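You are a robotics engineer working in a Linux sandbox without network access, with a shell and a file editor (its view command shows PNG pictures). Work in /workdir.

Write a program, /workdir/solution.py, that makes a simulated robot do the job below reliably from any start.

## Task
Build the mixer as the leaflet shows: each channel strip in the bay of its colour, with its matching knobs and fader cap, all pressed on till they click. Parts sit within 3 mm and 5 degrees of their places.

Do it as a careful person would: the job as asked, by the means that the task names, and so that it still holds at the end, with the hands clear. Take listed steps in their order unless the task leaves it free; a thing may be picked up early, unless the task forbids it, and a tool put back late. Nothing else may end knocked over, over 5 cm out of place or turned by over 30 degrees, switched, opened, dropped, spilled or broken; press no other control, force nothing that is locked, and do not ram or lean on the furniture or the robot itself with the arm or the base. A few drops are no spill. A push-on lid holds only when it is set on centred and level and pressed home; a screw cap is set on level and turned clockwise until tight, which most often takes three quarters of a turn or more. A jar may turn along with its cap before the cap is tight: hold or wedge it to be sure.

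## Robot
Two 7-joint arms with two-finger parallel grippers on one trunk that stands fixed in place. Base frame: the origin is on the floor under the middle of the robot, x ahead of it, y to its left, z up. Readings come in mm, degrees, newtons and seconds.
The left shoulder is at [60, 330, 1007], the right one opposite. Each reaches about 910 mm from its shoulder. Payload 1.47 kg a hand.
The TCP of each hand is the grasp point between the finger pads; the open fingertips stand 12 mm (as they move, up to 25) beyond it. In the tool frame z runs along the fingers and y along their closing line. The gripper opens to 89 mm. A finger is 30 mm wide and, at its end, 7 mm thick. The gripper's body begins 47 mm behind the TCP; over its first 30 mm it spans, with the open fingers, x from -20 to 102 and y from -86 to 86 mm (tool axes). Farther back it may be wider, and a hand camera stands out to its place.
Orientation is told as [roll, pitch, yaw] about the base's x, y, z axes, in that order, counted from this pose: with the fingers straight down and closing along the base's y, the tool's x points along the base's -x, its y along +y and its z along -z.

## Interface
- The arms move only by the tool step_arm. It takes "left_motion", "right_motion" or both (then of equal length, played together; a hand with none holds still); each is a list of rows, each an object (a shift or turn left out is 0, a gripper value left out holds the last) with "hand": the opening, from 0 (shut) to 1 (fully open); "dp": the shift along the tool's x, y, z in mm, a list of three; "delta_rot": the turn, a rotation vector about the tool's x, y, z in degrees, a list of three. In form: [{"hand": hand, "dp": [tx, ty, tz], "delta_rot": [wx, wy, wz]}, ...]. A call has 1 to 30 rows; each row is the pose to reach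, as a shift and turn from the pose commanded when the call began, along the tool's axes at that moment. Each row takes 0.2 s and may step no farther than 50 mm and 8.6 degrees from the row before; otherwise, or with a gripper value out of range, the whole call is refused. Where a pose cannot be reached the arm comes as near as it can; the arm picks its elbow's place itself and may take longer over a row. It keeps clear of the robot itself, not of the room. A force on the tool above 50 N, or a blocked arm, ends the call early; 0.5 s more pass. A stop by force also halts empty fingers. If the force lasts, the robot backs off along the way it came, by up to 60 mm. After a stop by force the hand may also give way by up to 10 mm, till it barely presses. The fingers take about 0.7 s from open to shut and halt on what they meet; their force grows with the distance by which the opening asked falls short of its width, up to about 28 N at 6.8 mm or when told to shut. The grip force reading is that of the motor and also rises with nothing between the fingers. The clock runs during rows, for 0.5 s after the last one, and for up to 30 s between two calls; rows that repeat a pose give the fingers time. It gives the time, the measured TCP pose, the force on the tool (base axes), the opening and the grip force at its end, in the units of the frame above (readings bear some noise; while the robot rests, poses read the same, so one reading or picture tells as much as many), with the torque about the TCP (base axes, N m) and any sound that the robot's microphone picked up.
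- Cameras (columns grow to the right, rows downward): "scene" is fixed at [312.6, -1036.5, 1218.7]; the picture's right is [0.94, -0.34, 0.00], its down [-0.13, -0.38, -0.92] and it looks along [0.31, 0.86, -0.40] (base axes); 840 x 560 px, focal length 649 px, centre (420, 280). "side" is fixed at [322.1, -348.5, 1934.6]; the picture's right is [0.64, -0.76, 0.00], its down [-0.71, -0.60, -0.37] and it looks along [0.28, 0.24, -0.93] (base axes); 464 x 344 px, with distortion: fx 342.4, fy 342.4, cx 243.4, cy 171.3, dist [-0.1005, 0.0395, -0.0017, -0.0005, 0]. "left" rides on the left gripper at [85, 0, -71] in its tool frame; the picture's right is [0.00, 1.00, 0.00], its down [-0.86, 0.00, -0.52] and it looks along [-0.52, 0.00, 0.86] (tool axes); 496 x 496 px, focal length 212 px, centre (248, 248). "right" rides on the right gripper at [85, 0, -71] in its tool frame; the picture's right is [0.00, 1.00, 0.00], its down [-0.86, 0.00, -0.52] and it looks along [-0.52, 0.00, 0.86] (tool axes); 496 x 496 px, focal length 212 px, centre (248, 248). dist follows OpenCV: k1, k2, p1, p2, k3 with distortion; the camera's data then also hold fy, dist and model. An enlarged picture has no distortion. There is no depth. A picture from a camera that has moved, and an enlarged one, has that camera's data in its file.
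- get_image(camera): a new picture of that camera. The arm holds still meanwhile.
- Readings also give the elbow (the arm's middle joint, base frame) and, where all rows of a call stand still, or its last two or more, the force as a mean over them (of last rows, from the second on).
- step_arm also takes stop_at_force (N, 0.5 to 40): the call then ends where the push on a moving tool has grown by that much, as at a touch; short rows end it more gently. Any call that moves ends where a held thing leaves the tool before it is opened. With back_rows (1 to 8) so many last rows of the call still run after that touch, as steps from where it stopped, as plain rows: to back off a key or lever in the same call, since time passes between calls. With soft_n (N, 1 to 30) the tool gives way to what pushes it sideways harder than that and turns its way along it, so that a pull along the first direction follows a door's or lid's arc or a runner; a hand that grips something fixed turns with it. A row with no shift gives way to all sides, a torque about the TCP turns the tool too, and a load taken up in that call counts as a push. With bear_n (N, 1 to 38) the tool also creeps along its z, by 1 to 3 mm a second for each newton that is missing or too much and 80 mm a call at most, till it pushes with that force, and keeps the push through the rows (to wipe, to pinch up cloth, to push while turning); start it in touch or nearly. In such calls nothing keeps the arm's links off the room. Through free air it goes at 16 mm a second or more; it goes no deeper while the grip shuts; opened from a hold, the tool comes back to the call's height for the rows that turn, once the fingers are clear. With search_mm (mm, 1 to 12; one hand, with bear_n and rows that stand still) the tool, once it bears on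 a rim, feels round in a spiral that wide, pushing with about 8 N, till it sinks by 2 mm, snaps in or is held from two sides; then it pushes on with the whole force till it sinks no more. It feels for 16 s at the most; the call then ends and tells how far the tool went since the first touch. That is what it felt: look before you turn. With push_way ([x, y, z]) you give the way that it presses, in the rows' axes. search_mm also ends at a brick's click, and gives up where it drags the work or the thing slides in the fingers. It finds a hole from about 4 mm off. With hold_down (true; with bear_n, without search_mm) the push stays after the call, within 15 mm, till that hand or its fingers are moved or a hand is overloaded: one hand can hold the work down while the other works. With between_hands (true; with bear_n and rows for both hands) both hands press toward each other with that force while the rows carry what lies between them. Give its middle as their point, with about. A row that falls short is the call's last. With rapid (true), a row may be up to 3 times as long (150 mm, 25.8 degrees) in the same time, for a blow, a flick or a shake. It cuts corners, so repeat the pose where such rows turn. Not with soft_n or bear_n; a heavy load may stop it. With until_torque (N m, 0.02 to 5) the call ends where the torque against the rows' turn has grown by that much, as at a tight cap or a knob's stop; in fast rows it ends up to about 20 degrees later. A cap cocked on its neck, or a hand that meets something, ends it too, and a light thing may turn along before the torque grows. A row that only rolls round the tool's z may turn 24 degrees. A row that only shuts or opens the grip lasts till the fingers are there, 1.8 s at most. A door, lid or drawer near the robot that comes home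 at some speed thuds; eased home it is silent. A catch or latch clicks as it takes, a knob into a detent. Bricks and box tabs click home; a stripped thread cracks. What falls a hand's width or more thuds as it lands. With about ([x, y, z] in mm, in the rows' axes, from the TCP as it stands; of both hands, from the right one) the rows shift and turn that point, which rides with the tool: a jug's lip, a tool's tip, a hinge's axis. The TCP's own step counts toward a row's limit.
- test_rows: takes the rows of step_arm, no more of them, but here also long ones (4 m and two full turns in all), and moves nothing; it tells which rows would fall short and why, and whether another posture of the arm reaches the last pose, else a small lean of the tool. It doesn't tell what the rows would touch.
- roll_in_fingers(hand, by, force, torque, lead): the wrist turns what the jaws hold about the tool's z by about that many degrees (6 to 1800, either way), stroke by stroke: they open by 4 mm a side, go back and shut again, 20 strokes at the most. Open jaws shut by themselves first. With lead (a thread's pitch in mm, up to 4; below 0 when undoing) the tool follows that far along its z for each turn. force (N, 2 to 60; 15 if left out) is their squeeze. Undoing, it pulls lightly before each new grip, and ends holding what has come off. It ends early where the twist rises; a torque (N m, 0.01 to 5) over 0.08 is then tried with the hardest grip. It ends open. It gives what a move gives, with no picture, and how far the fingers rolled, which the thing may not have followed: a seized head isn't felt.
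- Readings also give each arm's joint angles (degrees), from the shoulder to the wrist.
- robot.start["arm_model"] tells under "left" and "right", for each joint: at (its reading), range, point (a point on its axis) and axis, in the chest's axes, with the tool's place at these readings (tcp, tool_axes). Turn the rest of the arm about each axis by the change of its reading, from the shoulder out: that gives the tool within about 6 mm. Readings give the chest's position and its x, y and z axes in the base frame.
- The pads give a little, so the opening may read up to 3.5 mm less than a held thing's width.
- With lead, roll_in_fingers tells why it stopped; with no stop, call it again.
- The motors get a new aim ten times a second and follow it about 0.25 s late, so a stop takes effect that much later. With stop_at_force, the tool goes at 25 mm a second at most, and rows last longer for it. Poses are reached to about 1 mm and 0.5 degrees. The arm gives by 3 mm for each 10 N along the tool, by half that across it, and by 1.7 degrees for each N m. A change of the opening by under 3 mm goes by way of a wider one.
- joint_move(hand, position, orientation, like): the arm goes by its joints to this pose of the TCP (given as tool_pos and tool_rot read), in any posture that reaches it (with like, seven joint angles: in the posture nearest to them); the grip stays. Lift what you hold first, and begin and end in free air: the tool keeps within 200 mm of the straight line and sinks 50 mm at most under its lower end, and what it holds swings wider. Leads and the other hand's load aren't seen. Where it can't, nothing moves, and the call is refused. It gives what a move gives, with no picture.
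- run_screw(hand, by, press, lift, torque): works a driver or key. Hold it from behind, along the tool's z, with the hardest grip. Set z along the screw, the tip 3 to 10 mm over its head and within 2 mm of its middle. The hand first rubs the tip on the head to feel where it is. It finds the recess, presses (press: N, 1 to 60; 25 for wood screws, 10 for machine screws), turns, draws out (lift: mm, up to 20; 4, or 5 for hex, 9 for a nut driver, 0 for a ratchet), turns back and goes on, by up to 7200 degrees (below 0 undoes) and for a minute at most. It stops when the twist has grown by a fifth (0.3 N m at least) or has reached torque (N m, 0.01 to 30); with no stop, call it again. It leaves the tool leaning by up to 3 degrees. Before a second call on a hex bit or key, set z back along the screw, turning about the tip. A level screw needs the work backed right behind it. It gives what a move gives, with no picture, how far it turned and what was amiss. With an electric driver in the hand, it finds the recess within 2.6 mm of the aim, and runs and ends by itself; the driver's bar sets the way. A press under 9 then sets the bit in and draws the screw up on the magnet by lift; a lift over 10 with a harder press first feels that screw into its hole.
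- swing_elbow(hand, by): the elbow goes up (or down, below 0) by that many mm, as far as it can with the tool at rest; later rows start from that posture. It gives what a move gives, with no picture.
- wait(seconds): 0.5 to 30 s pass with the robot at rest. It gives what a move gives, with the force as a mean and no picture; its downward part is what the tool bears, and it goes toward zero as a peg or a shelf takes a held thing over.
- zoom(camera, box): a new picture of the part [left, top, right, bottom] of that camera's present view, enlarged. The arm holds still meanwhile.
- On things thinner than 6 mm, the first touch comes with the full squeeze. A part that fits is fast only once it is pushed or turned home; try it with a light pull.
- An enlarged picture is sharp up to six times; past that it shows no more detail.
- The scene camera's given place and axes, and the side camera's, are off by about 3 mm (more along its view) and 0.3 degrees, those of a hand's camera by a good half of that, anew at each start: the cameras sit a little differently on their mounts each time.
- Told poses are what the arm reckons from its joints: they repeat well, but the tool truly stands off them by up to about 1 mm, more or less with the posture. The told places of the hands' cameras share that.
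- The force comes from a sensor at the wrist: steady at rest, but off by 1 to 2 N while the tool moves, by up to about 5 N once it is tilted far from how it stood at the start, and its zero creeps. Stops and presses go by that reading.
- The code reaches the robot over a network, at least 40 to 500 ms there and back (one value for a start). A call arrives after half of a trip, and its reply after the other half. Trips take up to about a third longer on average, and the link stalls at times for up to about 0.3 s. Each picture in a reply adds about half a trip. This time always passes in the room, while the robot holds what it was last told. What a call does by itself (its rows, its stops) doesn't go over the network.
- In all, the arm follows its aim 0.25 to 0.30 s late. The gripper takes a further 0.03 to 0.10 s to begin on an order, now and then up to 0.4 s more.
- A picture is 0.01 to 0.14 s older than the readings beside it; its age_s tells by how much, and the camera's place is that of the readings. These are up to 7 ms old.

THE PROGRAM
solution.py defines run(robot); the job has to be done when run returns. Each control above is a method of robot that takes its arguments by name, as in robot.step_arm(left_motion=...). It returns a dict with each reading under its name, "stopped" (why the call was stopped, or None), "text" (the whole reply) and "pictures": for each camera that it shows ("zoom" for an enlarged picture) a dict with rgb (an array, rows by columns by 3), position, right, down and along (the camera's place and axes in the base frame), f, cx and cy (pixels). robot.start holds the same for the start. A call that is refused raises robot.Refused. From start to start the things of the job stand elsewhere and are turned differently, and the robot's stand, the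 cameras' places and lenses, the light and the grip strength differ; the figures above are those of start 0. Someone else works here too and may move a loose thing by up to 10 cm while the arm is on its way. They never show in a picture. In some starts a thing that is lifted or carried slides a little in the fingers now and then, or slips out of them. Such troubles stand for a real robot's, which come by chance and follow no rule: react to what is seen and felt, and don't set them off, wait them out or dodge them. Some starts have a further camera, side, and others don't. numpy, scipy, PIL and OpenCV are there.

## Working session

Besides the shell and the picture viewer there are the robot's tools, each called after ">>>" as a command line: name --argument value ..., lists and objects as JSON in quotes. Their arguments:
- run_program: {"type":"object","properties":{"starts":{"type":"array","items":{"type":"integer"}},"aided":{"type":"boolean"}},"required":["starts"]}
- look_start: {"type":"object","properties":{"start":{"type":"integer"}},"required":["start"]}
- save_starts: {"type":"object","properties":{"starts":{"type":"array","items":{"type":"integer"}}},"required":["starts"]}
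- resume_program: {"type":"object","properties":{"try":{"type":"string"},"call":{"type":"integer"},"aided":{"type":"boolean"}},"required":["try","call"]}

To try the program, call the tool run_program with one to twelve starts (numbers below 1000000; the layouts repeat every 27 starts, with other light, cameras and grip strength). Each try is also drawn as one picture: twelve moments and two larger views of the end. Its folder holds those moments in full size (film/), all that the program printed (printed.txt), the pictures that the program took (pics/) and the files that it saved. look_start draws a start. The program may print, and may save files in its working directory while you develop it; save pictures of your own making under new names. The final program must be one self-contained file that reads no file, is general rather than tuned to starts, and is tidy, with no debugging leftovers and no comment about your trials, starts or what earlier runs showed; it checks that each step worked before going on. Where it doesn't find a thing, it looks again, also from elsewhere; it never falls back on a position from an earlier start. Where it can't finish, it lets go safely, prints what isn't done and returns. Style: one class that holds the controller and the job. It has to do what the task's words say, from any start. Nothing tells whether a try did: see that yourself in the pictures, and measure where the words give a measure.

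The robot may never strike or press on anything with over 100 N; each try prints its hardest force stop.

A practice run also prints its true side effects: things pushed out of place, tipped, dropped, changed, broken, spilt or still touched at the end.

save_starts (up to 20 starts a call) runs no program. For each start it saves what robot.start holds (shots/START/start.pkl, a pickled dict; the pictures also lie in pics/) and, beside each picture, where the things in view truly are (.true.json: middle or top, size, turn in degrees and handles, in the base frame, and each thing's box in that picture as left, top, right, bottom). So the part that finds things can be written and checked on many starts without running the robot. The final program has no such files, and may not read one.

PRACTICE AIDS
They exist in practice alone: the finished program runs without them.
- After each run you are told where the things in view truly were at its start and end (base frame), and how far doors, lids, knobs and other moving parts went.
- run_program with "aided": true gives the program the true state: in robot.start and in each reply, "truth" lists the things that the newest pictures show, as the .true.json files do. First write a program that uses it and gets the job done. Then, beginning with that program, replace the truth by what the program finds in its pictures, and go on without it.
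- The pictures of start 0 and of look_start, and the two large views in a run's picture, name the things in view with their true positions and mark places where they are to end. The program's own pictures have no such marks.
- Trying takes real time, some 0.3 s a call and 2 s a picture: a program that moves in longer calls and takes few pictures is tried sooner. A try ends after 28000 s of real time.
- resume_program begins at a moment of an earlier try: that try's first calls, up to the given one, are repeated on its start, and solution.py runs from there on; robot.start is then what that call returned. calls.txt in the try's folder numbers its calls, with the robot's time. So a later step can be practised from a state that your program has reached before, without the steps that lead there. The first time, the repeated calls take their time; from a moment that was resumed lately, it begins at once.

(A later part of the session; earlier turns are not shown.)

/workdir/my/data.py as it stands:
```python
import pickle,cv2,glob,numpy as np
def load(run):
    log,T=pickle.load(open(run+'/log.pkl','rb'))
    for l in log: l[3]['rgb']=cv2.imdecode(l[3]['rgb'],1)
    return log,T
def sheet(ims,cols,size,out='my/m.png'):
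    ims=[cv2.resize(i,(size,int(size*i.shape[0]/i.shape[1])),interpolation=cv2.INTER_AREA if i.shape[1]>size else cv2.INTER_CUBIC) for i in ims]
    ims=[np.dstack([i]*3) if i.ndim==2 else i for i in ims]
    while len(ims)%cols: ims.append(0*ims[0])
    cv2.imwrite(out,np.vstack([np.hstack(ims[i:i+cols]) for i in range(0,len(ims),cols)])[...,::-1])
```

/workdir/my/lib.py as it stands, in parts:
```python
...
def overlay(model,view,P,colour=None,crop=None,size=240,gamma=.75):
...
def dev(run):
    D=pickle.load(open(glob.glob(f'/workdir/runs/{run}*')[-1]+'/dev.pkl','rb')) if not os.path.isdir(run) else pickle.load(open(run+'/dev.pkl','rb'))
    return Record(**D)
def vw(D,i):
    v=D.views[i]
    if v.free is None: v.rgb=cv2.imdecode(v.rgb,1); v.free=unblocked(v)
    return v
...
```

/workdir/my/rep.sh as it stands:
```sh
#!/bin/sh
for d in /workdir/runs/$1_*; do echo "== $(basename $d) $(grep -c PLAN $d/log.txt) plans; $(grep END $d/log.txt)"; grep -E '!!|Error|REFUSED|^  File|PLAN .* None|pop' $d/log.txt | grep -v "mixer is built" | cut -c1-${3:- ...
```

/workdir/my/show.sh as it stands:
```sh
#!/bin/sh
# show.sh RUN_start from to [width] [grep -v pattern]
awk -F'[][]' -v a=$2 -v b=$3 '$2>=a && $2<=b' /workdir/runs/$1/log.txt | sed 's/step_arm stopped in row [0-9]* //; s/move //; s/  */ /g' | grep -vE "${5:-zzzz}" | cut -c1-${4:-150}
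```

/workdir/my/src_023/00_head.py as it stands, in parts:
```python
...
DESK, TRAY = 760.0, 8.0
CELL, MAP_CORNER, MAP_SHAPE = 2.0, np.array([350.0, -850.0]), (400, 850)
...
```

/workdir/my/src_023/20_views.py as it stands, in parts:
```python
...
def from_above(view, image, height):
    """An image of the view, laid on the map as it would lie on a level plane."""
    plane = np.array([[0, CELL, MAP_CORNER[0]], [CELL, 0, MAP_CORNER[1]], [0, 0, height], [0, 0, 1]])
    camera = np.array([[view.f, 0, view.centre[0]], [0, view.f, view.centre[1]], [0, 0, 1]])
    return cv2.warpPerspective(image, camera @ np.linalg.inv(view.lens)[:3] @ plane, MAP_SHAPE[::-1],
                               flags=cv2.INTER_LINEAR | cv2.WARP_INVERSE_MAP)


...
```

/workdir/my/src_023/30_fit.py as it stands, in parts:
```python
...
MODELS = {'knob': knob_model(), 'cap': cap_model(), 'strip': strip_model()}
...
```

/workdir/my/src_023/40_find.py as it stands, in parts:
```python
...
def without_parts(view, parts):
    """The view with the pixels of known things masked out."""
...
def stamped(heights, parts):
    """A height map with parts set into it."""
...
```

```bash
cd /workdir; cat my/reg.out; sh my/rep.sh 023 14 130
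```

```text
0_start19 yellow channel strip strip q0.73 s32 e8.2 dy0 lean 84 cs 1.00 low -0.6
0_start19 yellow fader cap cap q0.84 s23 e1.9 dy12 lean 91 cs 1.00 low -0.3
0_start19 red mixer knob knob q0.89 s26 e1.3 dy88 lean 89 cs 0.95 low -1.3
_start113 yellow channel strip strip q0.78 s42 e5.1 dy0 lean 24 cs 1.00 low -0.9
_start113 blue mixer knob knob q0.80 s20 e2.5 dy-90 lean 91 cs 1.00 low -1.4
1_start22 red fader cap cap q0.87 s25 e1.2 dy-6 lean 27 cs 0.94 low -0.5
1_start28 red fader cap cap q0.83 s23 e1.1 dy-1 lean 25 cs 0.86 low -0.2
1_start35 red fader cap cap q0.88 s25 e1.2 dy-2 lean 23 cs 0.81 low 0.3
1_start35 blue mixer knob knob q0.85 s21 e2.0 dy-90 lean 90 cs 1.00 low -1.1
1_start35 red mixer knob knob q0.88 s22 e1.4 dy-90 lean 90 cs 1.00 low -1.2
1_start50 yellow fader cap cap q0.88 s26 e2.5 dy1 lean 26 cs 0.99 low -0.2
1_start50 green mixer knob knob q0.83 s19 e2.9 dy90 lean 90 cs 1.00 low -1.7
11_start7 yellow mixer knob knob q0.82 s22 e2.0 dy89 lean 90 cs 1.00 low -1.5
11_start7 green fader cap cap q0.81 s21 e1.2 dy-1 lean 90 cs 0.99 low -0.0
1_start80 yellow channel strip strip q0.74 s42 e1.9 dy-1 lean 8 cs 1.00 low -0.3
1_start80 yellow mixer knob knob q0.84 s21 e2.2 dy-89 lean 89 cs 1.00 low -0.8
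1_start80 green mixer knob knob q0.80 s21 e3.0 dy88 lean 89 cs 1.00 low -1.0
1_start80 yellow fader cap cap q0.82 s22 e2.7 dy1 lean 27 cs 1.00 low 0.4
1_start85 blue fader cap cap q0.82 s22 e1.7 dy5 lean 25 cs 0.95 low -0.8
1_start94 blue mixer knob knob q0.86 s23 e2.1 dy-90 lean 90 cs 1.00 low -1.3
strip 26 [0.71 0.72 0.74 0.81]
cap 26 [0.81 0.83 0.88 0.93]
knob 65 [0.77 0.84 0.92 0.95]
== 023_start407 28 plans; [864] END OK clicks 22-2 t 1375.0 pics 133
[236] !! red strip: the part is not in the fingers as it should be
[507] !! red front knob: the spot is not free
[513] !! While getting the right hand clear: the spot is not free
[517] !! While getting the right hand clear: the spot is not free
[523] !! While getting the right hand clear: the spot is not free
[615] !! yellow front knob: the spot is not free
[622] !! While getting the right hand clear: the spot is not free
[626] !! While getting the right hand clear: the spot is not free
[629] !! While getting the right hand clear: the part is not in the fingers as it should be
[745]    step_arm  | heard: snap, pop F [-7.8, -3.3, 11.8] w 24.0
[780]    step_arm  | heard: snap, pop F [-8.5, -2.9, 12.8] w 14.0
== 023_start408 22 plans; [695] END OK clicks 22-2 t 1062.1 pics 120
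[364] !! blue rear knob: the part is no longer where it was
[585]    step_arm  | heard: snap, pop F [-6.2, -4.3, 12.3] w 14.1
[613]    step_arm  | heard: snap, pop F [-6.0, -3.3, 11.7] w 14.1
== 023_start410 24 plans; [755] END OK clicks 24-4 t 1295.3 pics 119
[230] !! yellow strip: the fingers met something
[373]    step_arm stopped in row 12 (right hand): TOUCH | heard: snap, pop F [-0.2, 0.9, 0.6] w 15.1
[405]    step_arm stopped in row 13 (right hand): TOUCH | heard: snap, pop F [0.3, 0.9, 1.1] w 15.1
[495] REFUSED joint_move it found no way there; nothing moved
[496] REFUSED joint_move it found no way there; nothing moved
[647]    step_arm  | heard: snap, pop F [-3.3, -1.8, 11.3] w 14.0
[718]    step_arm  | heard: snap, pop F [-6.6, -1.8, 12.5] w 14.0
== 023_start412 24 plans; [746] END OK clicks 22-2 t 1155.2 pics 126
[527] !! white front knob: the part is no longer where it was
[592]    step_arm  | heard: snap, pop F [-5.5, -3.6, 12.3] w 13.9
[621]    step_arm stopped in row 3 (right hand): it sank and bears again, or is held from two sides; the commanded pose is now the
== 023_start413 27 plans; [837] END OK clicks 24-4 t 1372.0 pics 130
[302] !! white strip: the part has shifted too far in the fingers
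[419]    step_arm stopped in row 12 (right hand): TOUCH | heard: snap, pop F [-0.5, -1.1, 0.0] w 16.0
[463] REFUSED joint_move it found no way there; nothing moved
[464] REFUSED joint_move it found no way there; nothing moved
[718]    step_arm  | heard: snap, pop F [-7.3, -4.5, 12.0] w 14.1
[749]    step_arm  | heard: snap, pop F [-6.5, -4.4, 11.8] w 14.1
[802]    step_arm  | heard: snap, pop F [-7.2, -4.0, 12.4] w 14.1
== 023_start415 21 plans; [657] END OK clicks 23-3 t 1029.5 pics 111
[366]    step_arm stopped in row 12 (right hand): TOUCH | heard: snap, pop F [-0.4, 1.5, 0.8] w 15.9
[550]    step_arm  | heard: snap, pop F [-4.4, -1.0, 10.9] w 14.0
[578]    step_arm  | heard: snap, pop F [-6.1, -1.6, 12.4] w 14.0
== 023_start417 23 plans; [742] END OK clicks 21-1 t 1146.3 pics 125
[252] !! red strip: the part does not go into its seat
[455] !! red front knob: the part is not in the fingers as it should be
[637]    step_arm  | heard: snap, pop F [-5.3, -3.7, 11.3] w 14.0
== 023_start419 22 plans; [710] END OK clicks 24-4 t 1114.4 pics 114
[306]    step_arm stopped in row 12 (right hand): TOUCH | heard: snap, pop F [0.2, 0.1, 0.5] w 15.9
[585]    step_arm  | heard: snap, pop F [-6.6, 3.1, 12.1] w 14.1
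[617]    step_arm  | heard: snap, pop F [-6.0, -3.6, 12.2] w 14.1
[672]    step_arm  | heard: snap, pop F [-6.3, -2.6, 12.5] w 14.1
== 023_start424 26 plans; [790] END OK clicks 24-4 t 1180.2 pics 130
[340]    step_arm stopped in row 12 (right hand): TOUCH | heard: snap, pop F [0.7, -0.5, -0.1] w 16.0
[393]    step_arm stopped in row 13 (right hand): TOUCH | heard: snap, pop F [0.7, -1.0, -0.6] w 15.1
[455] !! red front knob: the part is no longer where it was
[656]    step_arm  | heard: snap, pop F [-4.5, 2.4, 11.7] w 14.0
[709]    step_arm  | heard: snap, pop F [-6.2, -3.6, 11.7] w 14.0
== 023_start426 27 plans; [856] END OK clicks 26-6 t 1656.3 pics 131
[441]    step_arm stopped in row 11 (left hand): TOUCH | heard: snap, pop F [0.2, 1.3, -0.1] w 15.2
[520]    step_arm stopped in row 12 (right hand): TOUCH | heard: snap, pop F [0.8, 0.5, 0.4] w 15.2
[730]    step_arm  | heard: snap, pop F [-4.8, -2.4, 11.2] w 14.1
[760]    step_arm  | heard: snap, pop F [-5.5, -3.7, 11.4] w 14.1
[812]    step_arm  | heard: snap, pop F [-8.9, -2.4, 12.4] w 14.1
[841]    step_arm  | heard: snap, pop F [-6.2, -1.6, 12.1] w 14.1
== 023_start428 28 plans; [861] END OK clicks 25-5 t 1375.9 pics 137
[362]    step_arm stopped in row 12 (left hand): TOUCH | heard: snap, pop F [0.3, 0.4, 1.1] w 15.0
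[709]    step_arm  | heard: snap, pop F [-7.8, -4.8, 12.5] w 14.0
[739]    step_arm  | heard: snap, pop F [-8.5, -4.1, 12.8] w 14.0
[776] !! blue fader cap: the part is no longer where it was
[817]    step_arm  | heard: snap, pop F [-8.4, -3.0, 12.0] w 14.0
[846]    step_arm  | heard: snap, pop F [-7.6, -2.5, 11.2] w 14.0
== 023_start431 32 plans; [896] END OK clicks 23-3 t 1530.7 pics 148
[196] !! yellow strip: the part is not in the fingers as it should be
[351]    step_arm stopped in row 12 (right hand): TOUCH | heard: snap, pop F [1.2, 1.3, 1.6] w 15.1
[391] !! green rear knob: the fingers met something
[406] !! green rear knob: the fingers met something
[420] !! green rear knob: the fingers met something
[666] !! blue front knob: the part is not in the fingers as it should be
[783]    step_arm  | heard: snap, pop F [-6.3, -2.8, 12.2] w 13.9
[860]    step_arm  | heard: snap, pop F [-5.5, -1.8, 12.9] w 13.9
```

View /workdir/runs/023_start424/film.png

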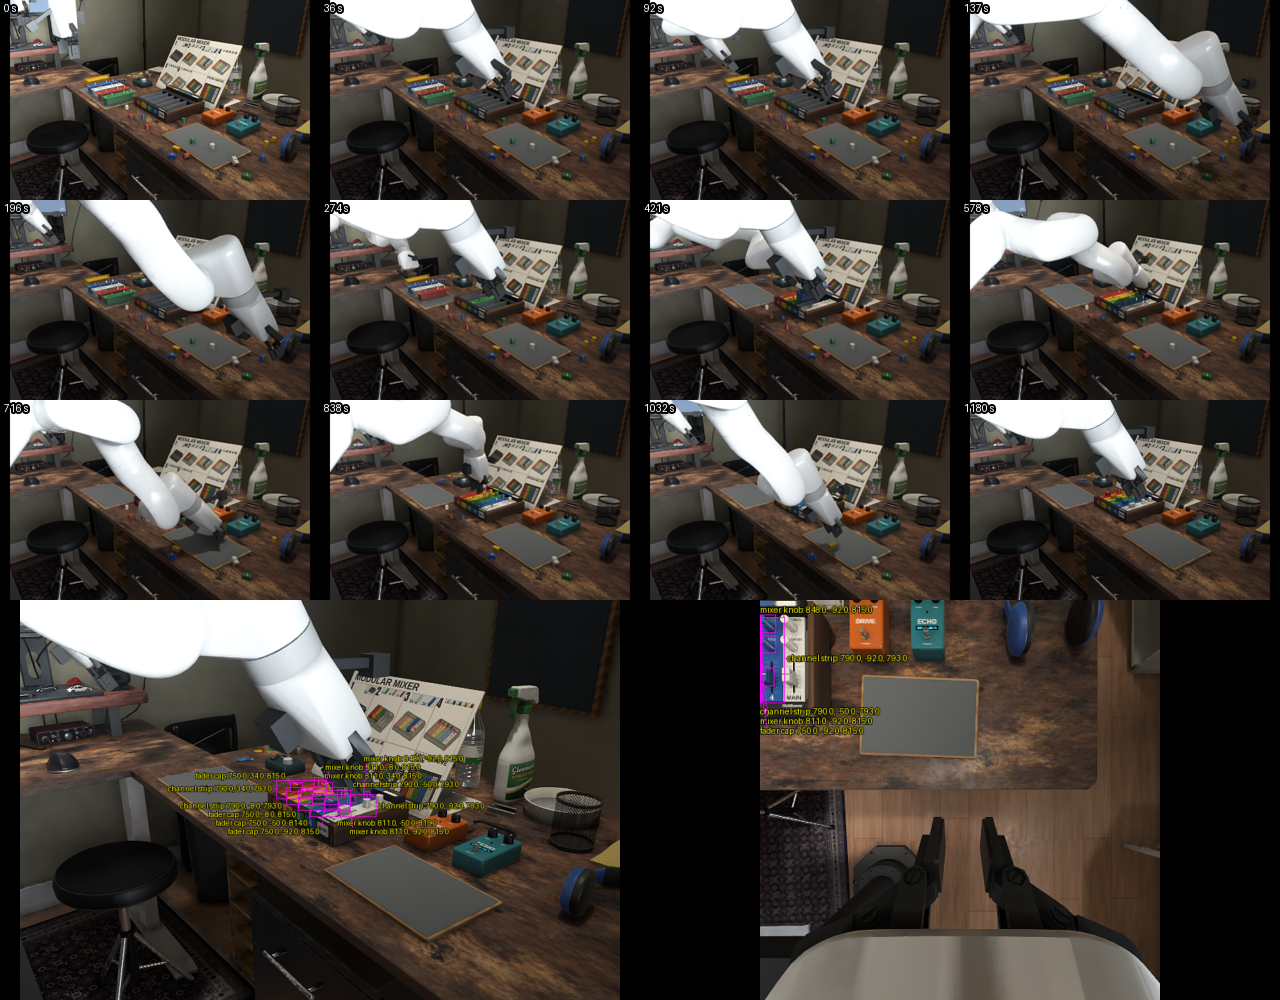

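```bash
cd /workdir; echo 424; sh my/show.sh 023_start424 440 510 170; echo 407; sh my/show.sh 023_start407 490 680 170
```

```text
424
[451] inspect red [ 664.2 -385.9 16.5] q 0.91 knob [ 666.6 -380.1 16.7] [ 0.1 -0.3 -42.4]
[451] PLAN red front knob t 676.1 right [ 666.6 -380.1 16.7] h-12 t45 open 28 sw 0 -> SEAT h30 t45 cost 1.4
[455] fit pick_up q0.23 s-11 d [-3.2 -3.5 -0. ] [ 0.1 0. -0. ] at [ 663.4 -383.6 16.7]
[455] !! red front knob: the part is no longer where it was
[462] inspect red [ 666.6 -380.1 16.7] q 0.18 None
[477] inspect red [ 754.6 -373.5 14. ] q 0.87 knob [ 753.9 -373.8 15.8] [ -0.1 0.2 -42.4]
[477] PLAN red front knob t 706.5 right [ 753.9 -373.8 15.8] h-12 t45 open 28 sw 0 -> SEAT h30 t45 cost 1.4
[481] fit pick_up q0.79 s22 d [1.1 0.2 0.2] [ 0.1 -0.1 0.1] at [ 755. -373.6 16. ]
[490] fit measure_held q0.83 s19 d [-0.7 0.6 -1.8] [-0. 0. 0.6] at [812.1 -6.1 79.9]
[490] fit measure_held q0.81 s19 d [-0.1 0. 0. ] [-0. -0. 24.9] at [812.1 -6. 79.9]
[490] fit sight q0.92 s57 d [-0.6 -0.5 -0.3] [-0. 0. 0.2] at [782.9 -48.8 40.1]
[494] (right hand): TOUCH | heard: snap F [0.6, -0.8, 0.5] w 15.1
[494] press put_on err [ 0.3 -0.1 5.6] F [0.6, -0.8, 0.5]
[496] PLAN yellow front knob t 733.1 right [ 900. -492.7 7.6] h-23 t45 open 28 sw 0 -> [ 733. -431. 8.] cost 9.2
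[501] fit pick_up q0.84 s24 d [ 1. -0. 0.1] [ 0.2 -0.1 -0. ] at [ 901.1 -492.7 7.8]
407
[493] inspect red [ 630.6 -560.2 8.5] q 0.86 knob [ 625.3 -566.6 7.4] [ 87.3 67.1 -38.1]
[493] PLAN red front knob t 771.6 right [ 625.3 -566.6 7.4] h54 t54 open 28 sw 70 -> [ 581.4 -510.4 0. ] cost 6.2
[498] fit pick_up q0.92 s21 d [-0.5 0.4 0. ] [ 0. -0. -0.1] at [ 624.8 -566.2 7.4]
[507] (right hand): TOUCH | F [-0.1, 0.3, -0.3] w 15.2
[507] lower err [ 0.1 0.5 11.8] F [-0.1, 0.3, -0.3]
[507] !! red front knob: the spot is not free
[513] (right hand): TOUCH | F [-1.0, -0.2, -0.5] w 15.2
[513] lower err [-0.4 -0.4 11.9] F [-1.0, -0.2, -0.5]
[513] !! While getting the right hand clear: the spot is not free
[517] (right hand): TOUCH | F [-0.5, 0.2, -0.5] w 15.2
[517] lower err [ 0.2 -0.3 11.7] F [-0.5, 0.2, -0.5]
[517] !! While getting the right hand clear: the spot is not free
[523] (right hand): TOUCH | F [-0.8, 0.0, -0.3] w 15.2
[523] lower err [ 0.3 0.3 11.1] F [-0.8, 0.0, -0.3]
[523] !! While getting the right hand clear: the spot is not free
[524] (right hand): TOUCH | F [-0.6, 0.0, -0.3] w 15.2
[524] lower err [ 0. 0. 19.1] F [-0.6, 0.0, -0.3]
[532] inspect red [ 616.7 -553.3 19.1] q 0.84 knob [ 618.9 -565.2 7.4] [ -89.7 53.1 -179.6]
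[532] PLAN red front knob t 833.6 right [ 618.9 -565.2 7.4] h90 t30 open 28 sw 0 -> [ 573.7 -583.4 0. ] cost 20.9
[536] fit pick_up q0.78 s16 d [-0.8 -0.6 0. ] [-0.2 0. -0.2] at [ 618.1 -565.8 7.5]
[548] (right hand): TOUCH | F [-0.6, 0.1, -0.4] w 14.8
[548] lower err [-0. 0.4 2. ] F [-0.6, 0.1, -0.4]
[556] inspect red [ 573.7 -583.4 8.8] q 0.90 knob [ 573.7 -585.8 7.2] [-90.6 72. 26.5]
[556] PLAN red front knob t 875.0 right [ 573.7 -585.8 7.2] h-63 t55 open 28 sw 70 -> [ 580.3 -582.2 0. ] cost 6.0
[560] fit pick_up q0.82 s16 d [ 0.5 -0.4 0.1] [0.1 0.1 0.5] at [ 574.3 -586.2 7.2]
[570] (right hand): TOUCH | F [-0.8, -0.2, -0.2] w 15.2
[570] lower err [0.6 0.4 2.2] F [-0.8, -0.2, -0.2]
[578] inspect red [ 580.3 -582.2 8.5] q 0.92 knob [ 576.9 -585.7 8. ] [ 0.1 0.1 24.8]
[578] PLAN red front knob t 911.7 right [ 576.9 -585.7 8. ] h40 t30 open 28 sw 0 -> SEAT h15 t30 cost 0.8
[582] fit pick_up q0.87 s31 d [-0.5 -0.2 0.2] [ 0.1 -0. 0.1] at [ 576.4 -585.9 8.2]
[593] fit measure_held q0.95 s26 d [ 0.1 -0.6 -0.4] [ 0. -0. -0.2] at [760.6 -59.2 83.5]
[593] fit measure_held q0.95 s26 d [-0. 0. -0.1] [ 0. -0. 0.] at [760.6 -59.2 83.5]
[593] fit sight q0.88 s60 d [ 0. -0.1 -0.3] [-0. 0.1 -0. ] at [ 731.8 -101.1 41.7]
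[597] (right hand): TOUCH | heard: snap F [-0.7, 0.0, -0.6] w 15.2
[597] press put_on err [-0.3 0.1 5.5] F [-0.7, 0.0, -0.6]
[599] PLAN yellow front knob t 944.9 right [ 725.2 -588.7 8.8] h-78 t30 open 28 sw 0 -> [ 703.8 -551.3 0. ] cost 6.0
[605] fit pick_up q0.86 s30 d [0.2 0.2 0.2] [-0. -0. 0.] at [ 725.4 -588.5 9. ]
[615] (right hand): TOUCH | F [-1.1, -0.1, -0.2] w 15.2
[615] lower err [ 1. -0.3 11.2] F [-1.1, -0.1, -0.2]
[615] !! yellow front knob: the spot is not free
[622] (right hand): TOUCH | F [-0.7, -0.3, 0.0] w 15.2
[622] lower err [ 0.1 -0.3 11.3] F [-0.7, -0.3, 0.0]
[622] !! While getting the right hand clear: the spot is not free
[626] (right hand): TOUCH | F [-0.5, -0.4, -0.2] w 15.2
[626] lower err [ 0.6 -0.1 11.1] F [-0.5, -0.4, -0.2]
[626] !! While getting the right hand clear: the spot is not free
[629] (right hand): the held thing left the tool; the commanded pose is now the measured one | F [-0.8, -0.2, -0.9] w 0.0
[629] !! While getting the right hand clear: the part is not in the fingers as it should be
[637] inspect yellow [ 618.7 -403.6 12.5] q 0.89 knob [ 655.4 -411.2 16.2] [ 0.2 -0. -113.3]
[637] PLAN yellow front knob t 1007.6 right [ 655.4 -411.2 16.2] h-98 t30 open 28 sw 0 -> SEAT h15 t30 cost 1.0
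[641] fit pick_up q0.90 s32 d [-0. -0. 0.3] [-0.1 -0.1 -0.4] at [ 655.4 -411.3 16.5]
[652] fit measure_held q0.79 s18 d [-2.2 -1.4 1. ] [ 0.3 -0.5 -1.8] at [ 758.9 -102.8 84.8]
[652] fit measure_held q0.88 s21 d [0. 0.2 0.2] [ 0.2 -0.5 -4.5] at [ 758.9 -102.6 85. ]
[652] fit sight q0.87 s65 d [ 0. -0.2 0.1] [-0. 0. -0.] at [ 731.8 -101.3 41.8]
[656] (right hand): TOUCH | heard: snap F [-0.3, 0.6, 0.1] w 14.8
[656] press put_on err [-0.2 -0.2 6.4] F [-0.3, 0.6, 0.1]
[658] PLAN green front knob t 1039.7 right [ 726.9 -282. 8.2] h21 t30 open 28 sw 0 -> SEAT h-15 t30 cost 1.6
[663] fit pick_up q0.88 s32 d [-0.3 -0.3 0.4] [ 0.1 -0.3 0.1] at [ 726.6 -282.4 8.6]
[673] fit measure_held q0.90 s26 d [ 0. -1.1 0.4] [-0.2 -0. 0.8] at [ 761. -144.6 83.9]
[673] fit measure_held q0.91 s26 d [-0. -0. -0.3] [-0.1 -0. 0.8] at [ 761. -144.6 83.6]
[673] fit sight q0.90 s61 d [-0. 0.2 0.1] [ 0. -0. 0.] at [ 731.8 -101.1 41.9]
[677] (right hand): TOUCH | heard: snap F [0.5, 0.1, -0.1] w 14.8
[677] press put_on err [-0.1 0.2 5.8] F [0.5, 0.1, -0.1]
[679] PLAN blue front knob t 1073.0 right [ 864.4 -519.1 8.9] h8 t45 open 28 sw 0 -> SEAT h90 t45 cost 4.3
```

```bash
cd /workdir/my; cat > t25.py <<'E'
from lib import *
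ims=[]
for r in sorted(glob.glob('/workdir/runs/%s_*'%sys.argv[1])):
    D=dev(r); c=D.clutter.astype(np.float32)
    im=np.zeros(MAP_SHAPE+(3,),np.uint8); im[c>0]=(120,120,120); im[c>8]=(0,0,200); im[c>40]=(0,140,255); im[c>100]=(60,0,60)
    fr,seats,loose,_,_=pickle.loads(D.plans[0][1])
    h=stamped(np.zeros(MAP_SHAPE,np.float32),[fr]+loose); im[h>0]=(0,255,0)
    im=cv2.resize(im[40:340][::-1,::-1],None,fx=.5,fy=.5,interpolation=cv2.INTER_AREA); cv2.putText(im,r[-3:],(3,14),0,.5,(255,255,255)); ims.append(im)
while len(ims)%3: ims.append(ims[0]*0)
cv2.imwrite('o.png',np.vstack([np.hstack(ims[k:k+3]) for k in range(0,len(ims),3)]))
E
python t25.py 023; cat t12.py
```

```text
from lib import *
import sys
D=dev(sys.argv[1]); lo,hi=int(sys.argv[2]),int(sys.argv[3]); size=int(sys.argv[4]) if len(sys.argv)>4 else 400
ims=[]
for v in D.views:
    if lo<=v.n<=hi:
        v=vw(D,v.id); im=cv2.resize((255*(v.rgb/255.)**.75).astype(np.uint8),(size,size)); cv2.putText(im,f'{v.n} #{v.id}',(5,18),0,.6,(255,255,0),2); ims.append(im)
c=min(len(ims),1250//size)
while len(ims)%c: ims.append(0*ims[0])
cv2.imwrite('/workdir/my/o.png',np.vstack([np.hstack(ims[i:i+c]) for i in range(0,len(ims),c)])[...,::-1])
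```

View /workdir/my/o.png

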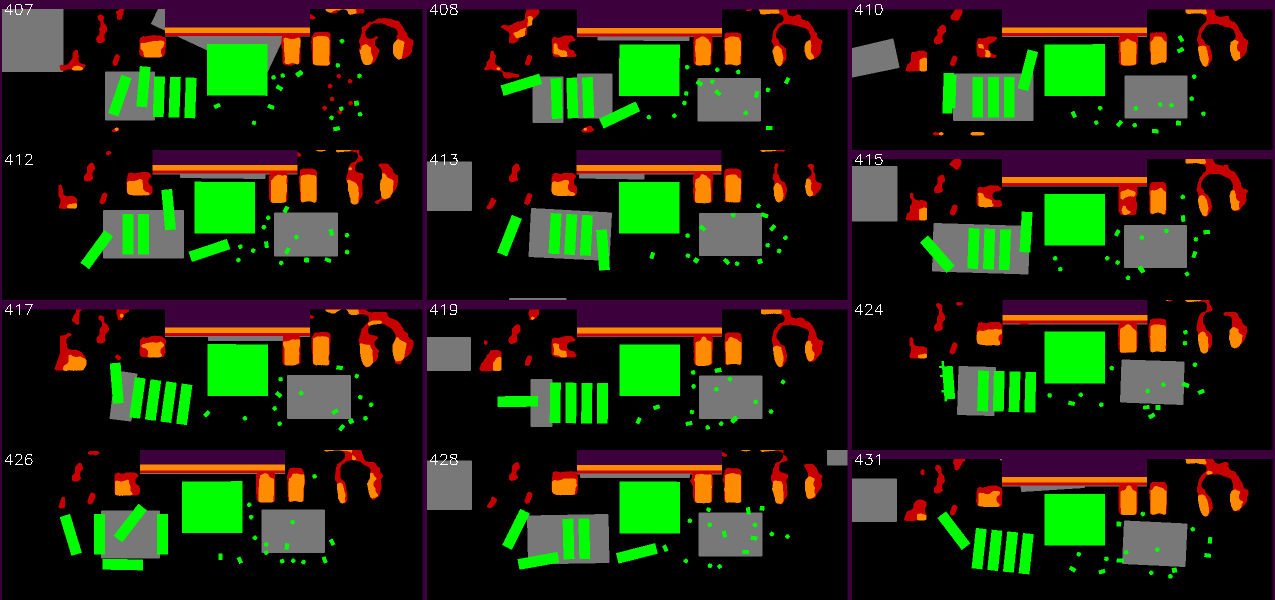

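```bash
cd /workdir/my; cat > t26.py <<'E'
from lib import *
rows=[]
for r in sorted(glob.glob('/workdir/runs/023_*')):
    D=dev(r); fr,seats,loose,_,_=pickle.loads(D.plans[0][1])
    V=[without_parts(vw(D,i),[fr]+loose) for i in range(12)]
    out=[]
    for hand in('left','right'):
        W=[v for v in V if v.hand==hand]
        tot=sum(from_above(v,np.dstack([v.rgb*v.free[...,None],v.free]).astype(np.float32),TRAY) for v in W)
        im=(tot[...,:3]/np.maximum(tot[...,3:],.01)); im=(255*(im/255)**.7).astype(np.uint8)[50:290][::-1,::-1]
        out.append(im[:,50:425] if hand=='left' else im[:,425:800])
    im=cv2.resize(np.hstack(out),None,fx=.56,fy=.56,interpolation=cv2.INTER_AREA); cv2.putText(im,r[-3:],(3,14),0,.5,(255,255,255)); rows.append(im)
cv2.imwrite('o.png',np.vstack([np.hstack(rows[k:k+3]) for k in range(0,12,3)])[...,::-1])
E
python t26.py
```

```text
(no output)
```

View /workdir/my/o.png

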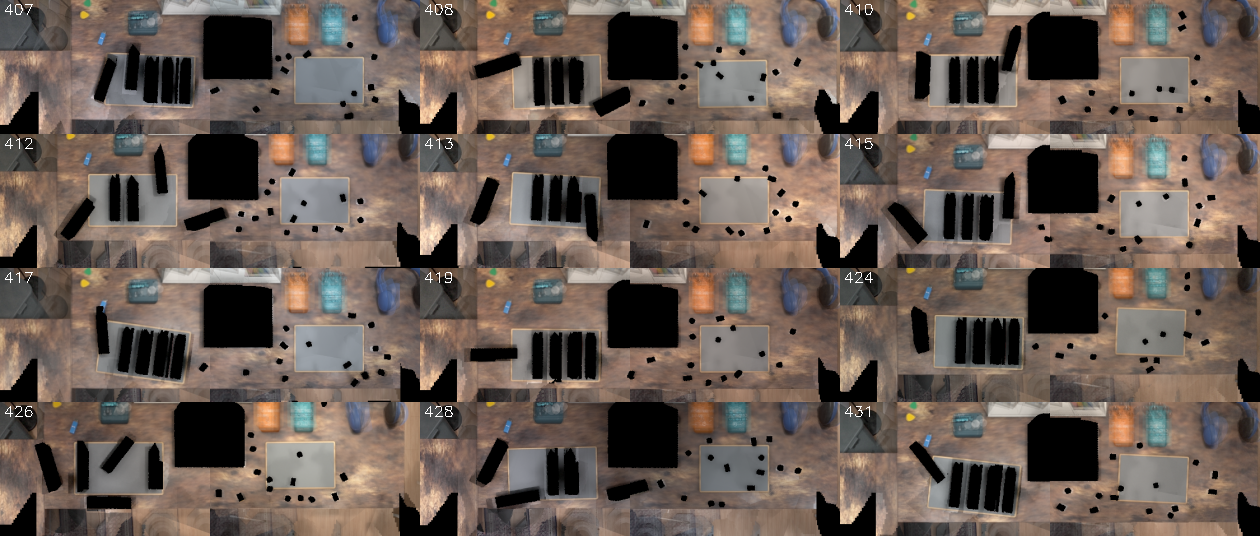

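```bash
cd /workdir; echo 431; sh my/show.sh 023_start431 180 215 150;  sh my/show.sh 023_start431 380 470 150 'fit (sight)'; echo 410; sh my/show.sh 023_start410 220 262 150; echo 417;  sh my/show.sh 023_start417 215 290 150
```

```text
431
[185] (left hand): TOUCH | heard: snap F [-0.4, 0.4, 1.2] w 22.4
[185] press push_home green strip err [ 0.4 -0.5 7.5] F [-0.4, 0.4, 1.2]
[186] PLAN yellow strip t 299.1 left [705.9 430.9 23.8] h38 t24 open 53 sw 0 -> SEAT h0 t30 cost 0.0
[191] fit pick_up q0.93 s49 d [-0.1 0.2 -0.2] [-0. -0.1 -0.1] at [705.8 431.1 23.7]
[196] !! yellow strip: the part is not in the fingers as it should be
[204] inspect yellow [706.5 434. 22.5] q 0.19 None
[382] (right hand): TOUCH | heard: snap F [1.4, 0.7, 2.0] w 15.1
[382] press put_on err [ 0.5 -0.4 6.8] F [1.4, 0.7, 2.0]
[384] PLAN green rear knob t 639.3 right [ 773.2 -322.3 8.5] h-14 t45 open 22 sw 0 -> SEAT h60 t45 cost 9.1
[389] fit pick_up q0.79 s22 d [0.1 0.3 0.2] [-0.2 -0.2 -0.3] at [ 773.3 -321.9 8.6]
[391] (right hand): TOUCH | F [1.3, 0.6, 1.6] w 21.9
[391] lower err [ 0.3 -0.2 18.3] F [1.3, 0.6, 1.6]
[391] !! green rear knob: the fingers met something
[400] inspect green [ 773.3 -321.9 8.6] q 0.91 knob [ 773.1 -322.2 8.9] [ -0.2 -0.1 -75. ]
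[400] PLAN green rear knob t 666.4 right [ 773.1 -322.2 8.9] h-0 t45 open 22 sw 0 -> SEAT h75 t45 cost 10.2
[404] fit pick_up q0.81 s23 d [-0.2 0.3 0. ] [0.4 0.5 0.1] at [ 772.9 -321.9 9. ]
[406] (right hand): TOUCH | F [1.2, 0.6, 1.3] w 21.9
[406] lower err [ 0.7 0.3 17.9] F [1.2, 0.6, 1.3]
[406] !! green rear knob: the fingers met something
[414] inspect green [ 772.9 -321.9 9. ] q 0.94 knob [ 773.2 -322.2 8.5] [ -0.3 -0.1 -74.8]
[414] PLAN green rear knob t 691.7 right [ 773.2 -322.2 8.5] h0 t60 open 22 sw 0 -> SEAT h75 t60 cost 11.6
[418] fit pick_up q0.88 s30 d [-0.1 0.2 0.2] [ 0.2 -0. 0. ] at [ 773.1 -321.9 8.6]
[420] (right hand): TOUCH | F [1.6, 0.9, 1.3] w 21.9
[420] lower err [ 0.1 0.2 16. ] F [1.6, 0.9, 1.3]
[420] !! green rear knob: the fingers met something
[429] inspect green [ 773.1 -321.9 8.6] q 0.92 knob [ 773.3 -322.2 8.7] [ -0.2 0. -74.8]
[429] PLAN green rear knob t 718.2 right [ 773.3 -322.2 8.7] h75 t15 open 28 sw 0 -> [ 712. -347.5 8. ] cost 13.5
[433] fit pick_up q0.79 s25 d [-0.8 -0.7 -0. ] [-0.2 -0. 0.1] at [ 772.5 -322.9 8.7]
[441] (right hand): TOUCH | F [0.1, 1.3, 0.7] w 15.1
[441] lower err [ 0.5 -0.7 3.3] F [0.1, 1.3, 0.7]
[450] inspect green [ 712. -347.5 16.5] q 0.93 knob [ 712.3 -347.6 16.9] [ -0.1 0. -91.7]
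[450] PLAN green rear knob t 757.5 right [ 712.3 -347.6 16.9] h-77 t38 open 28 sw 0 -> SEAT h15 t38 cost 1.0
[454] fit pick_up q0.84 s27 d [ 0.3 -0.4 0.1] [-0.1 -0.1 -0. ] at [ 712.6 -348. 17. ]
[464] fit measure_held q0.89 s24 d [ 1.4 2.2 -0.3] [ 0.1 -0.2 -0.9] at [800.4 -89.9 83.2]
[464] fit measure_held q0.90 s24 d [ 0. 0. -0.1] [-0. -0.1 -0.9] at [800.4 -89.9 83.1]
[468] step_arm | heard: snap F [-0.6, 2.0, 6.6] w 15.1
[468] press put_on err [0. 0.5 6.1] F [-0.6, 2.0, 6.6]
[470] PLAN blue rear knob t 793.6 right [ 712.3 -522.2 9. ] h69 t30 open 28 sw 0 -> SEAT h-0 t30 cost 1.5
410
[224] inspect yellow [ 628.6 -207.6 17. ] q 0.74 strip [ 628.5 -208.4 16.5] [ -0.1 0.1 172.3]
[224] PLAN yellow strip t 369.5 right [ 628.5 -208.4 16.5] h-8 t45 open 53 sw 0 -> [ 666.6 -338.7 8. ] cost 7.1
[228] fit pick_up q0.88 s38 d [ 0.3 -0. -0.2] [-0.2 -0. 0. ] at [ 628.8 -208.4 16.2]
[230] (right hand): TOUCH | F [-0.1, -0.3, 0.5] w 52.9
[230] lower err [-0.8 0.5 3.9] F [-0.1, -0.3, 0.5]
[230] !! yellow strip: the fingers met something
[238] inspect yellow [ 628.8 -208.4 16.2] q 0.74 strip [ 628.4 -208.3 16.3] [ -0.1 0.1 172.3]
[238] PLAN yellow strip t 392.9 right [ 628.4 -208.3 16.3] h-8 t30 open 53 sw 0 -> [ 686.2 -346.7 8. ] cost 7.5
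[242] fit pick_up q0.89 s42 d [-0.1 -0.2 -0.1] [-0.1 0.1 0. ] at [ 628.3 -208.5 16.3]
[253] (right hand): TOUCH | F [-0.2, 0.4, 0.3] w 40.9
[253] lower err [ 0.6 -0. 2.5] F [-0.2, 0.4, 0.3]
[261] inspect yellow [ 686.2 -346.7 25. ] q 0.71 strip [ 685.3 -346.4 24.8] [ -0.5 0. -93.3]
[261] PLAN yellow strip t 432.3 right [ 685.3 -346.4 24.8] h-93 t30 open 53 sw 0 -> SEAT h0 t30 cost 0.2
417
[217] (left hand): TOUCH | heard: snap F [0.9, -0.5, 0.7] w 22.4
[217] press push_home yellow strip err [ 0.5 -0.5 8. ] F [0.9, -0.5, 0.7]
[218] PLAN red strip t 324.4 left [620.3 174.6 24.6] h-8 t30 open 53 sw 0 -> SEAT h-0 t30 cost 1.6
[222] fit pick_up q0.86 s43 d [-0. 0. -0.8] [-0.1 -0.2 -0. ] at [620.3 174.6 23.8]
[231] fit measure_held q0.79 s28 d [-0. -0.7 0.5] [ 0.1 0. -0.1] at [739.7 -18. 83.2]
[231] fit measure_held q0.80 s29 d [-1. -0.6 2.3] [ 0.2 -19.9 -0.3] at [739.7 -17.9 83.3]
[231] fit sight q0.70 s42 d [-0.1 -0. 0.2] [0. 0. 0.1] at [ 731.3 -101.6 40.9]
[234] (left hand): TOUCH | F [1.2, -0.1, -2.2] w 40.8
[234] lower err [ 0.5 0.6 14.4] F [1.2, -0.1, -2.2]
[235] lift err [-0.5 -0.2 0.3] F [1.1, -0.3, -1.7]
[236] lift err [-0.1 -0.3 0.2] F [1.3, -0.3, -2.0]
[239] fit measure_held q0.78 s29 d [-0.1 -0.4 -0.2] [ 0. -0.1 0.1] at [739.5 -17.6 82.2]
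[239] fit measure_held q0.78 s29 d [-1.1 -0.3 1.6] [ 0.3 -20.1 0. ] at [739.5 -17.5 82.3]
[239] fit sight q0.71 s44 d [-0.4 -0.6 -0.4] [-0. 0. -0.] at [ 730.9 -102.2 40.6]
[242] (left hand): TOUCH | F [1.3, 0.0, -2.2] w 40.8
[242] lower err [ 0.8 0.4 14.7] F [1.3, 0.0, -2.2]
[243] lift err [-0.3 0.1 -0.4] F [1.2, -0.4, -1.8]
[244] lift err [-0.5 -0.7 -0.3] F [1.2, -0.3, -1.8]
[247] fit measure_held q0.79 s28 d [0.3 0.2 0.2] [ 0. -0.2 -0. ] at [739.8 -18. 82.2]
[247] fit measure_held q0.79 s28 d [-0.7 0.3 1.9] [ 0.2 -20.4 -0.1] at [739.8 -17.9 82.2]
[247] fit sight q0.71 s44 d [ 0.3 0.1 -0.2] [-0. 0. -0.] at [ 731.2 -102.1 40.4]
[250] (left hand): TOUCH | F [0.7, -0.4, -2.0] w 40.8
[250] lower err [ 0.5 0.1 15.3] F [0.7, -0.4, -2.0]
[251] lift err [-0.1 0. -0.7] F [1.2, -0.1, -1.8]
[252] lift err [-0.7 0.4 -0.1] F [1.1, -0.4, -1.7]
[252] !! red strip: the part does not go into its seat
[255] (left hand): TOUCH | F [0.9, -0.2, -1.8] w 40.8
[255] lower err [-0.1 0.4 9.7] F [0.9, -0.2, -1.8]
[264] inspect red [727. 76.3 17. ] q 0.71 strip [728.4 76.4 22. ] [ 0.6 5.9 -1.8]
[264] PLAN red strip t 386.5 left [728.4 76.4 22. ] h-2 t39 open 53 sw 0 -> SEAT h-0 t45 cost 0.4
[268] fit pick_up q0.84 s36 d [ 0.1 0.6 -0.5] [ 0. -0.1 -0. ] at [728.5 77. 21.4]
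[276] fit measure_held q0.81 s25 d [-0.1 -0.6 0. ] [-0. -0.3 -0.1] at [739.7 -18.4 81.8]
[276] fit measure_held q0.80 s26 d [-1.3 -0.6 0.3] [ 0. -21.4 -0. ] at [739.9 -18.4 80.6]
[276] fit sight q0.71 s41 d [0.1 0.4 0.5] [ 0. 0. -0.] at [ 731.3 -101.7 40.9]
[284] (left hand): TOUCH | heard: snap F [1.0, 0.1, 1.0] w 22.4
[284] press push_home red strip err [0.3 0.3 7.5] F [1.0, 0.1, 1.0]
[285] PLAN white strip t 421.0 left [628.8 236.7 24.7] h-8 t60 open 53 sw 0 -> SEAT h-0 t60 cost 4.9
[290] fit pick_up q0.88 s36 d [0. 0.2 0.1] [-0. 0.1 -0. ] at [628.8 236.9 24.8]
```

```bash
cd /workdir; echo 407; sh my/show.sh 023_start407 679 705 150; echo 431;  sh my/show.sh 023_start431 355 383 150; grep -A12 'PLAN yellow front' runs/023_start431/log.txt | cut -c1-150 | sed 's/  */ /g' | head -30; echo 412; grep -A8 'PLAN red front' runs/023_start412/log.txt | cut -c1-150 | sed 's/  */ /g' | head -30;  ls runs/023_start412; head -c 600 runs/023_start412/printed.txt
```

```text
407
[679] PLAN blue front knob t 1073.0 right [ 864.4 -519.1 8.9] h8 t45 open 28 sw 0 -> SEAT h90 t45 cost 4.3
[685] fit pick_up q0.79 s22 d [-0.1 -0.1 0.3] [ 0.1 -0.1 -0.1] at [ 864.3 -519.2 9.1]
[695] fit measure_held q0.90 s24 d [-1.1 0.5 1.6] [ 0.2 -0.1 -0.8] at [ 759.6 -185.4 85.7]
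[695] fit measure_held q0.92 s24 d [ 0. 0. -0.] [ 0.1 -0.1 -0.5] at [ 759.6 -185.4 85.7]
[695] fit sight q0.88 s74 d [-0.2 -0.2 -0.5] [-0.1 0. -0.1] at [ 731.6 -101.3 41.5]
[699] (right hand): TOUCH | heard: snap F [-1.0, 0.7, -0.1] w 15.2
[699] press put_on err [0. 0.3 7.4] F [-1.0, 0.7, -0.1]
[701] PLAN white front knob t 1107.8 right [ 719.3 -245.1 8.3] h85 t60 open 28 sw 0 -> SEAT h-0 t60 cost 7.5
431
[356] press push_home red rear knob err [0.3 0.4 5.6] F [-1.9, -0.4, 7.1]
[362] (right hand): TOUCH | heard: snap F [0.7, 0.9, 1.4] w 21.9
[362] press push_home red strip err [0.1 0.3 7.4] F [0.7, 0.9, 1.4]
[363] PLAN yellow rear knob t 602.0 right [ 538.5 -355.9 8.5] h-57 t38 open 28 sw 0 -> SEAT h30 t38 cost 1.9
[367] fit pick_up q0.86 s29 d [0.3 0.1 0.2] [ 0. -0.1 -0.1] at [ 538.8 -355.7 8.7]
[378] fit measure_held q0.84 s22 d [0.8 1.8 0.6] [-0.1 -0.1 1.1] at [799.5 -46.8 84.3]
[378] fit measure_held q0.86 s23 d [-0. -0.1 -0.1] [-0. -0.1 22. ] at [799.5 -46.9 84.2]
[378] fit sight q0.78 s38 d [ 0.1 -0.2 -0.1] [ 0. -0. -0.1] at [733.1 -48.9 41.2]
[382] (right hand): TOUCH | heard: snap F [1.4, 0.7, 2.0] w 15.1
[382] press put_on err [ 0.5 -0.4 6.8] F [1.4, 0.7, 2.0]
[542] PLAN yellow front knob t 919.8 right [ 547.9 -448.7 7.8] h11 t54 open 28 sw 70 -> [ 610.3 -423.9 8. ] cost 6.1
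[549] fit pick_up q0.94 s21 d [-0.4 0.2 -0. ] [-0. -0.2 -0.2] at [ 547.5 -448.5 7.8]
[560] step_arm stopped in row 8 (right hand): TOUCH | F [0.1, 0.3, -0.1] w 14.8
[560] move lower err [-0. 0.2 1.6] F [0.1, 0.3, -0.1]
[568] inspect yellow [ 610.3 -423.9 16.5] q 0.94 knob [ 614. -423.4 16.7] [ -0.2 0.1 -52.5]
[568] PLAN yellow front knob t 962.3 right [ 614. -423.4 16.7] h-38 t30 open 28 sw 0 -> SEAT h15 t30 cost 0.9
[572] fit pick_up q0.87 s30 d [ 0.1 -0. 0. ] [0.1 0. 0.2] at [ 614.1 -423.4 16.7]
[582] fit measure_held q0.78 s18 d [1.5 2.1 2. ] [-0.1 -0.3 0.6] at [763.5 -47.4 85.9]
[582] fit measure_held q0.82 s21 d [-0. -0.1 -0.2] [ 0.2 -0.3 -11.1] at [763.5 -47.5 85.7]
[582] fit sight q0.83 s64 d [ 0.4 0.9 -0.1] [-0.1 0. -0.1] at [733.3 -48.9 41.1]
[586] step_arm stopped in row 11 (right hand): TOUCH | heard: snap F [1.4, 2.1, 1.2] w 14.8
[586] move press put_on err [-0.3 0.1 8.1] F [1.4, 2.1, 1.2]
[588] PLAN green front knob t 994.4 right [ 732.4 -226.2 7.7] h-93 t15 open 28 sw 0 -> [ 693.9 -283.2 8. ] cost 17.2
[593] fit pick_up q0.71 s15 d [ 0. -0.5 -0. ] [0.1 0. 0.3] at [ 732.5 -226.7 7.7]
[601] step_arm stopped in row 7 (right hand): TOUCH | F [0.7, 0.1, 0.5] w 15.1
[601] move lower err [0.3 0.4 1.8] F [0.7, 0.1, 0.5]
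[610] inspect green [ 693.9 -283.2 16.8] q 0.88 knob [ 695.7 -282.4 15.6] [ 86.5 69. -142. ]
[610] PLAN green front knob t 1031.2 right [ 695.7 -282.4 15.6] h-49 t54 open 28 sw 70 -> [ 635.9 -273.2 8. ] cost 6.0
412
[405] PLAN red front knob t 617.0 right [ 626.8 -163.9 8.2] h114 t45 open 28 sw 0 -> SEAT h15 t45 cost 1.9
[411] fit pick_up q0.82 s24 d [0.3 0.3 0.4] [0.3 0. 0.3] at [ 627. -163.6 8.6]
[422] fit measure_held q0.83 s23 d [-1.8 -0.7 -2.9] [-0.2 0.2 0.2] at [807.7 -9.1 79.4]
[422] fit measure_held q0.83 s24 d [-0.1 -0.1 0. ] [-0.1 0.1 5. ] at [807.7 -9.2 79.5]
[422] fit sight q0.93 s56 d [ 0.3 -0. -0.4] [-0. -0. 0.] at [780.9 -50.2 40.4]
[426] step_arm | heard: snap F [-4.1, -0.6, 4.8] w 15.1
[426] move press put_on err [-0.3 -0. 4.1] F [-4.1, -0.6, 4.8]
[428] PLAN yellow front knob t 653.4 right [ 589. -377.2 7.4] h-7 t55 open 28 sw 70 -> [ 639. -393.1 8. ] cost 6.4
[433] fit pick_up q0.90 s20 d [ 0.5 0. -0.1] [-0. -0.1 -0.2] at [ 589.6 -377.2 7.3]
calls.txt
dev.pkl
film
film.png
log.txt
pics
printed.txt
solution.py
OK clicks 22-2
```

```bash
cd /workdir/my; cat > t27.py <<'E'
from lib import *
ims=[]
for run,n in [('424',490),('407',695),('431',378),('431',582),('412',422),('408',0)]:
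    D=dev('023_start'+run)
    F=[f for f in D.fits if f[1]=='measure_held' and f[7]=='knob' and (f[0]==n or not n)][:2]
    v=vw(D,F[1][2][0]); raw=cv2.resize((255*(v.rgb/255.)**.6).astype(np.uint8),(400,400))
    ims.append(np.vstack([raw[80:320,100:300],overlay(MODELS['knob'],v,F[1][4],size=400,gamma=.6)[80:320,100:300]]))
cv2.imwrite('o.png',np.hstack(ims)[...,::-1])
E
python t27.py
```

```text
(no output)
```

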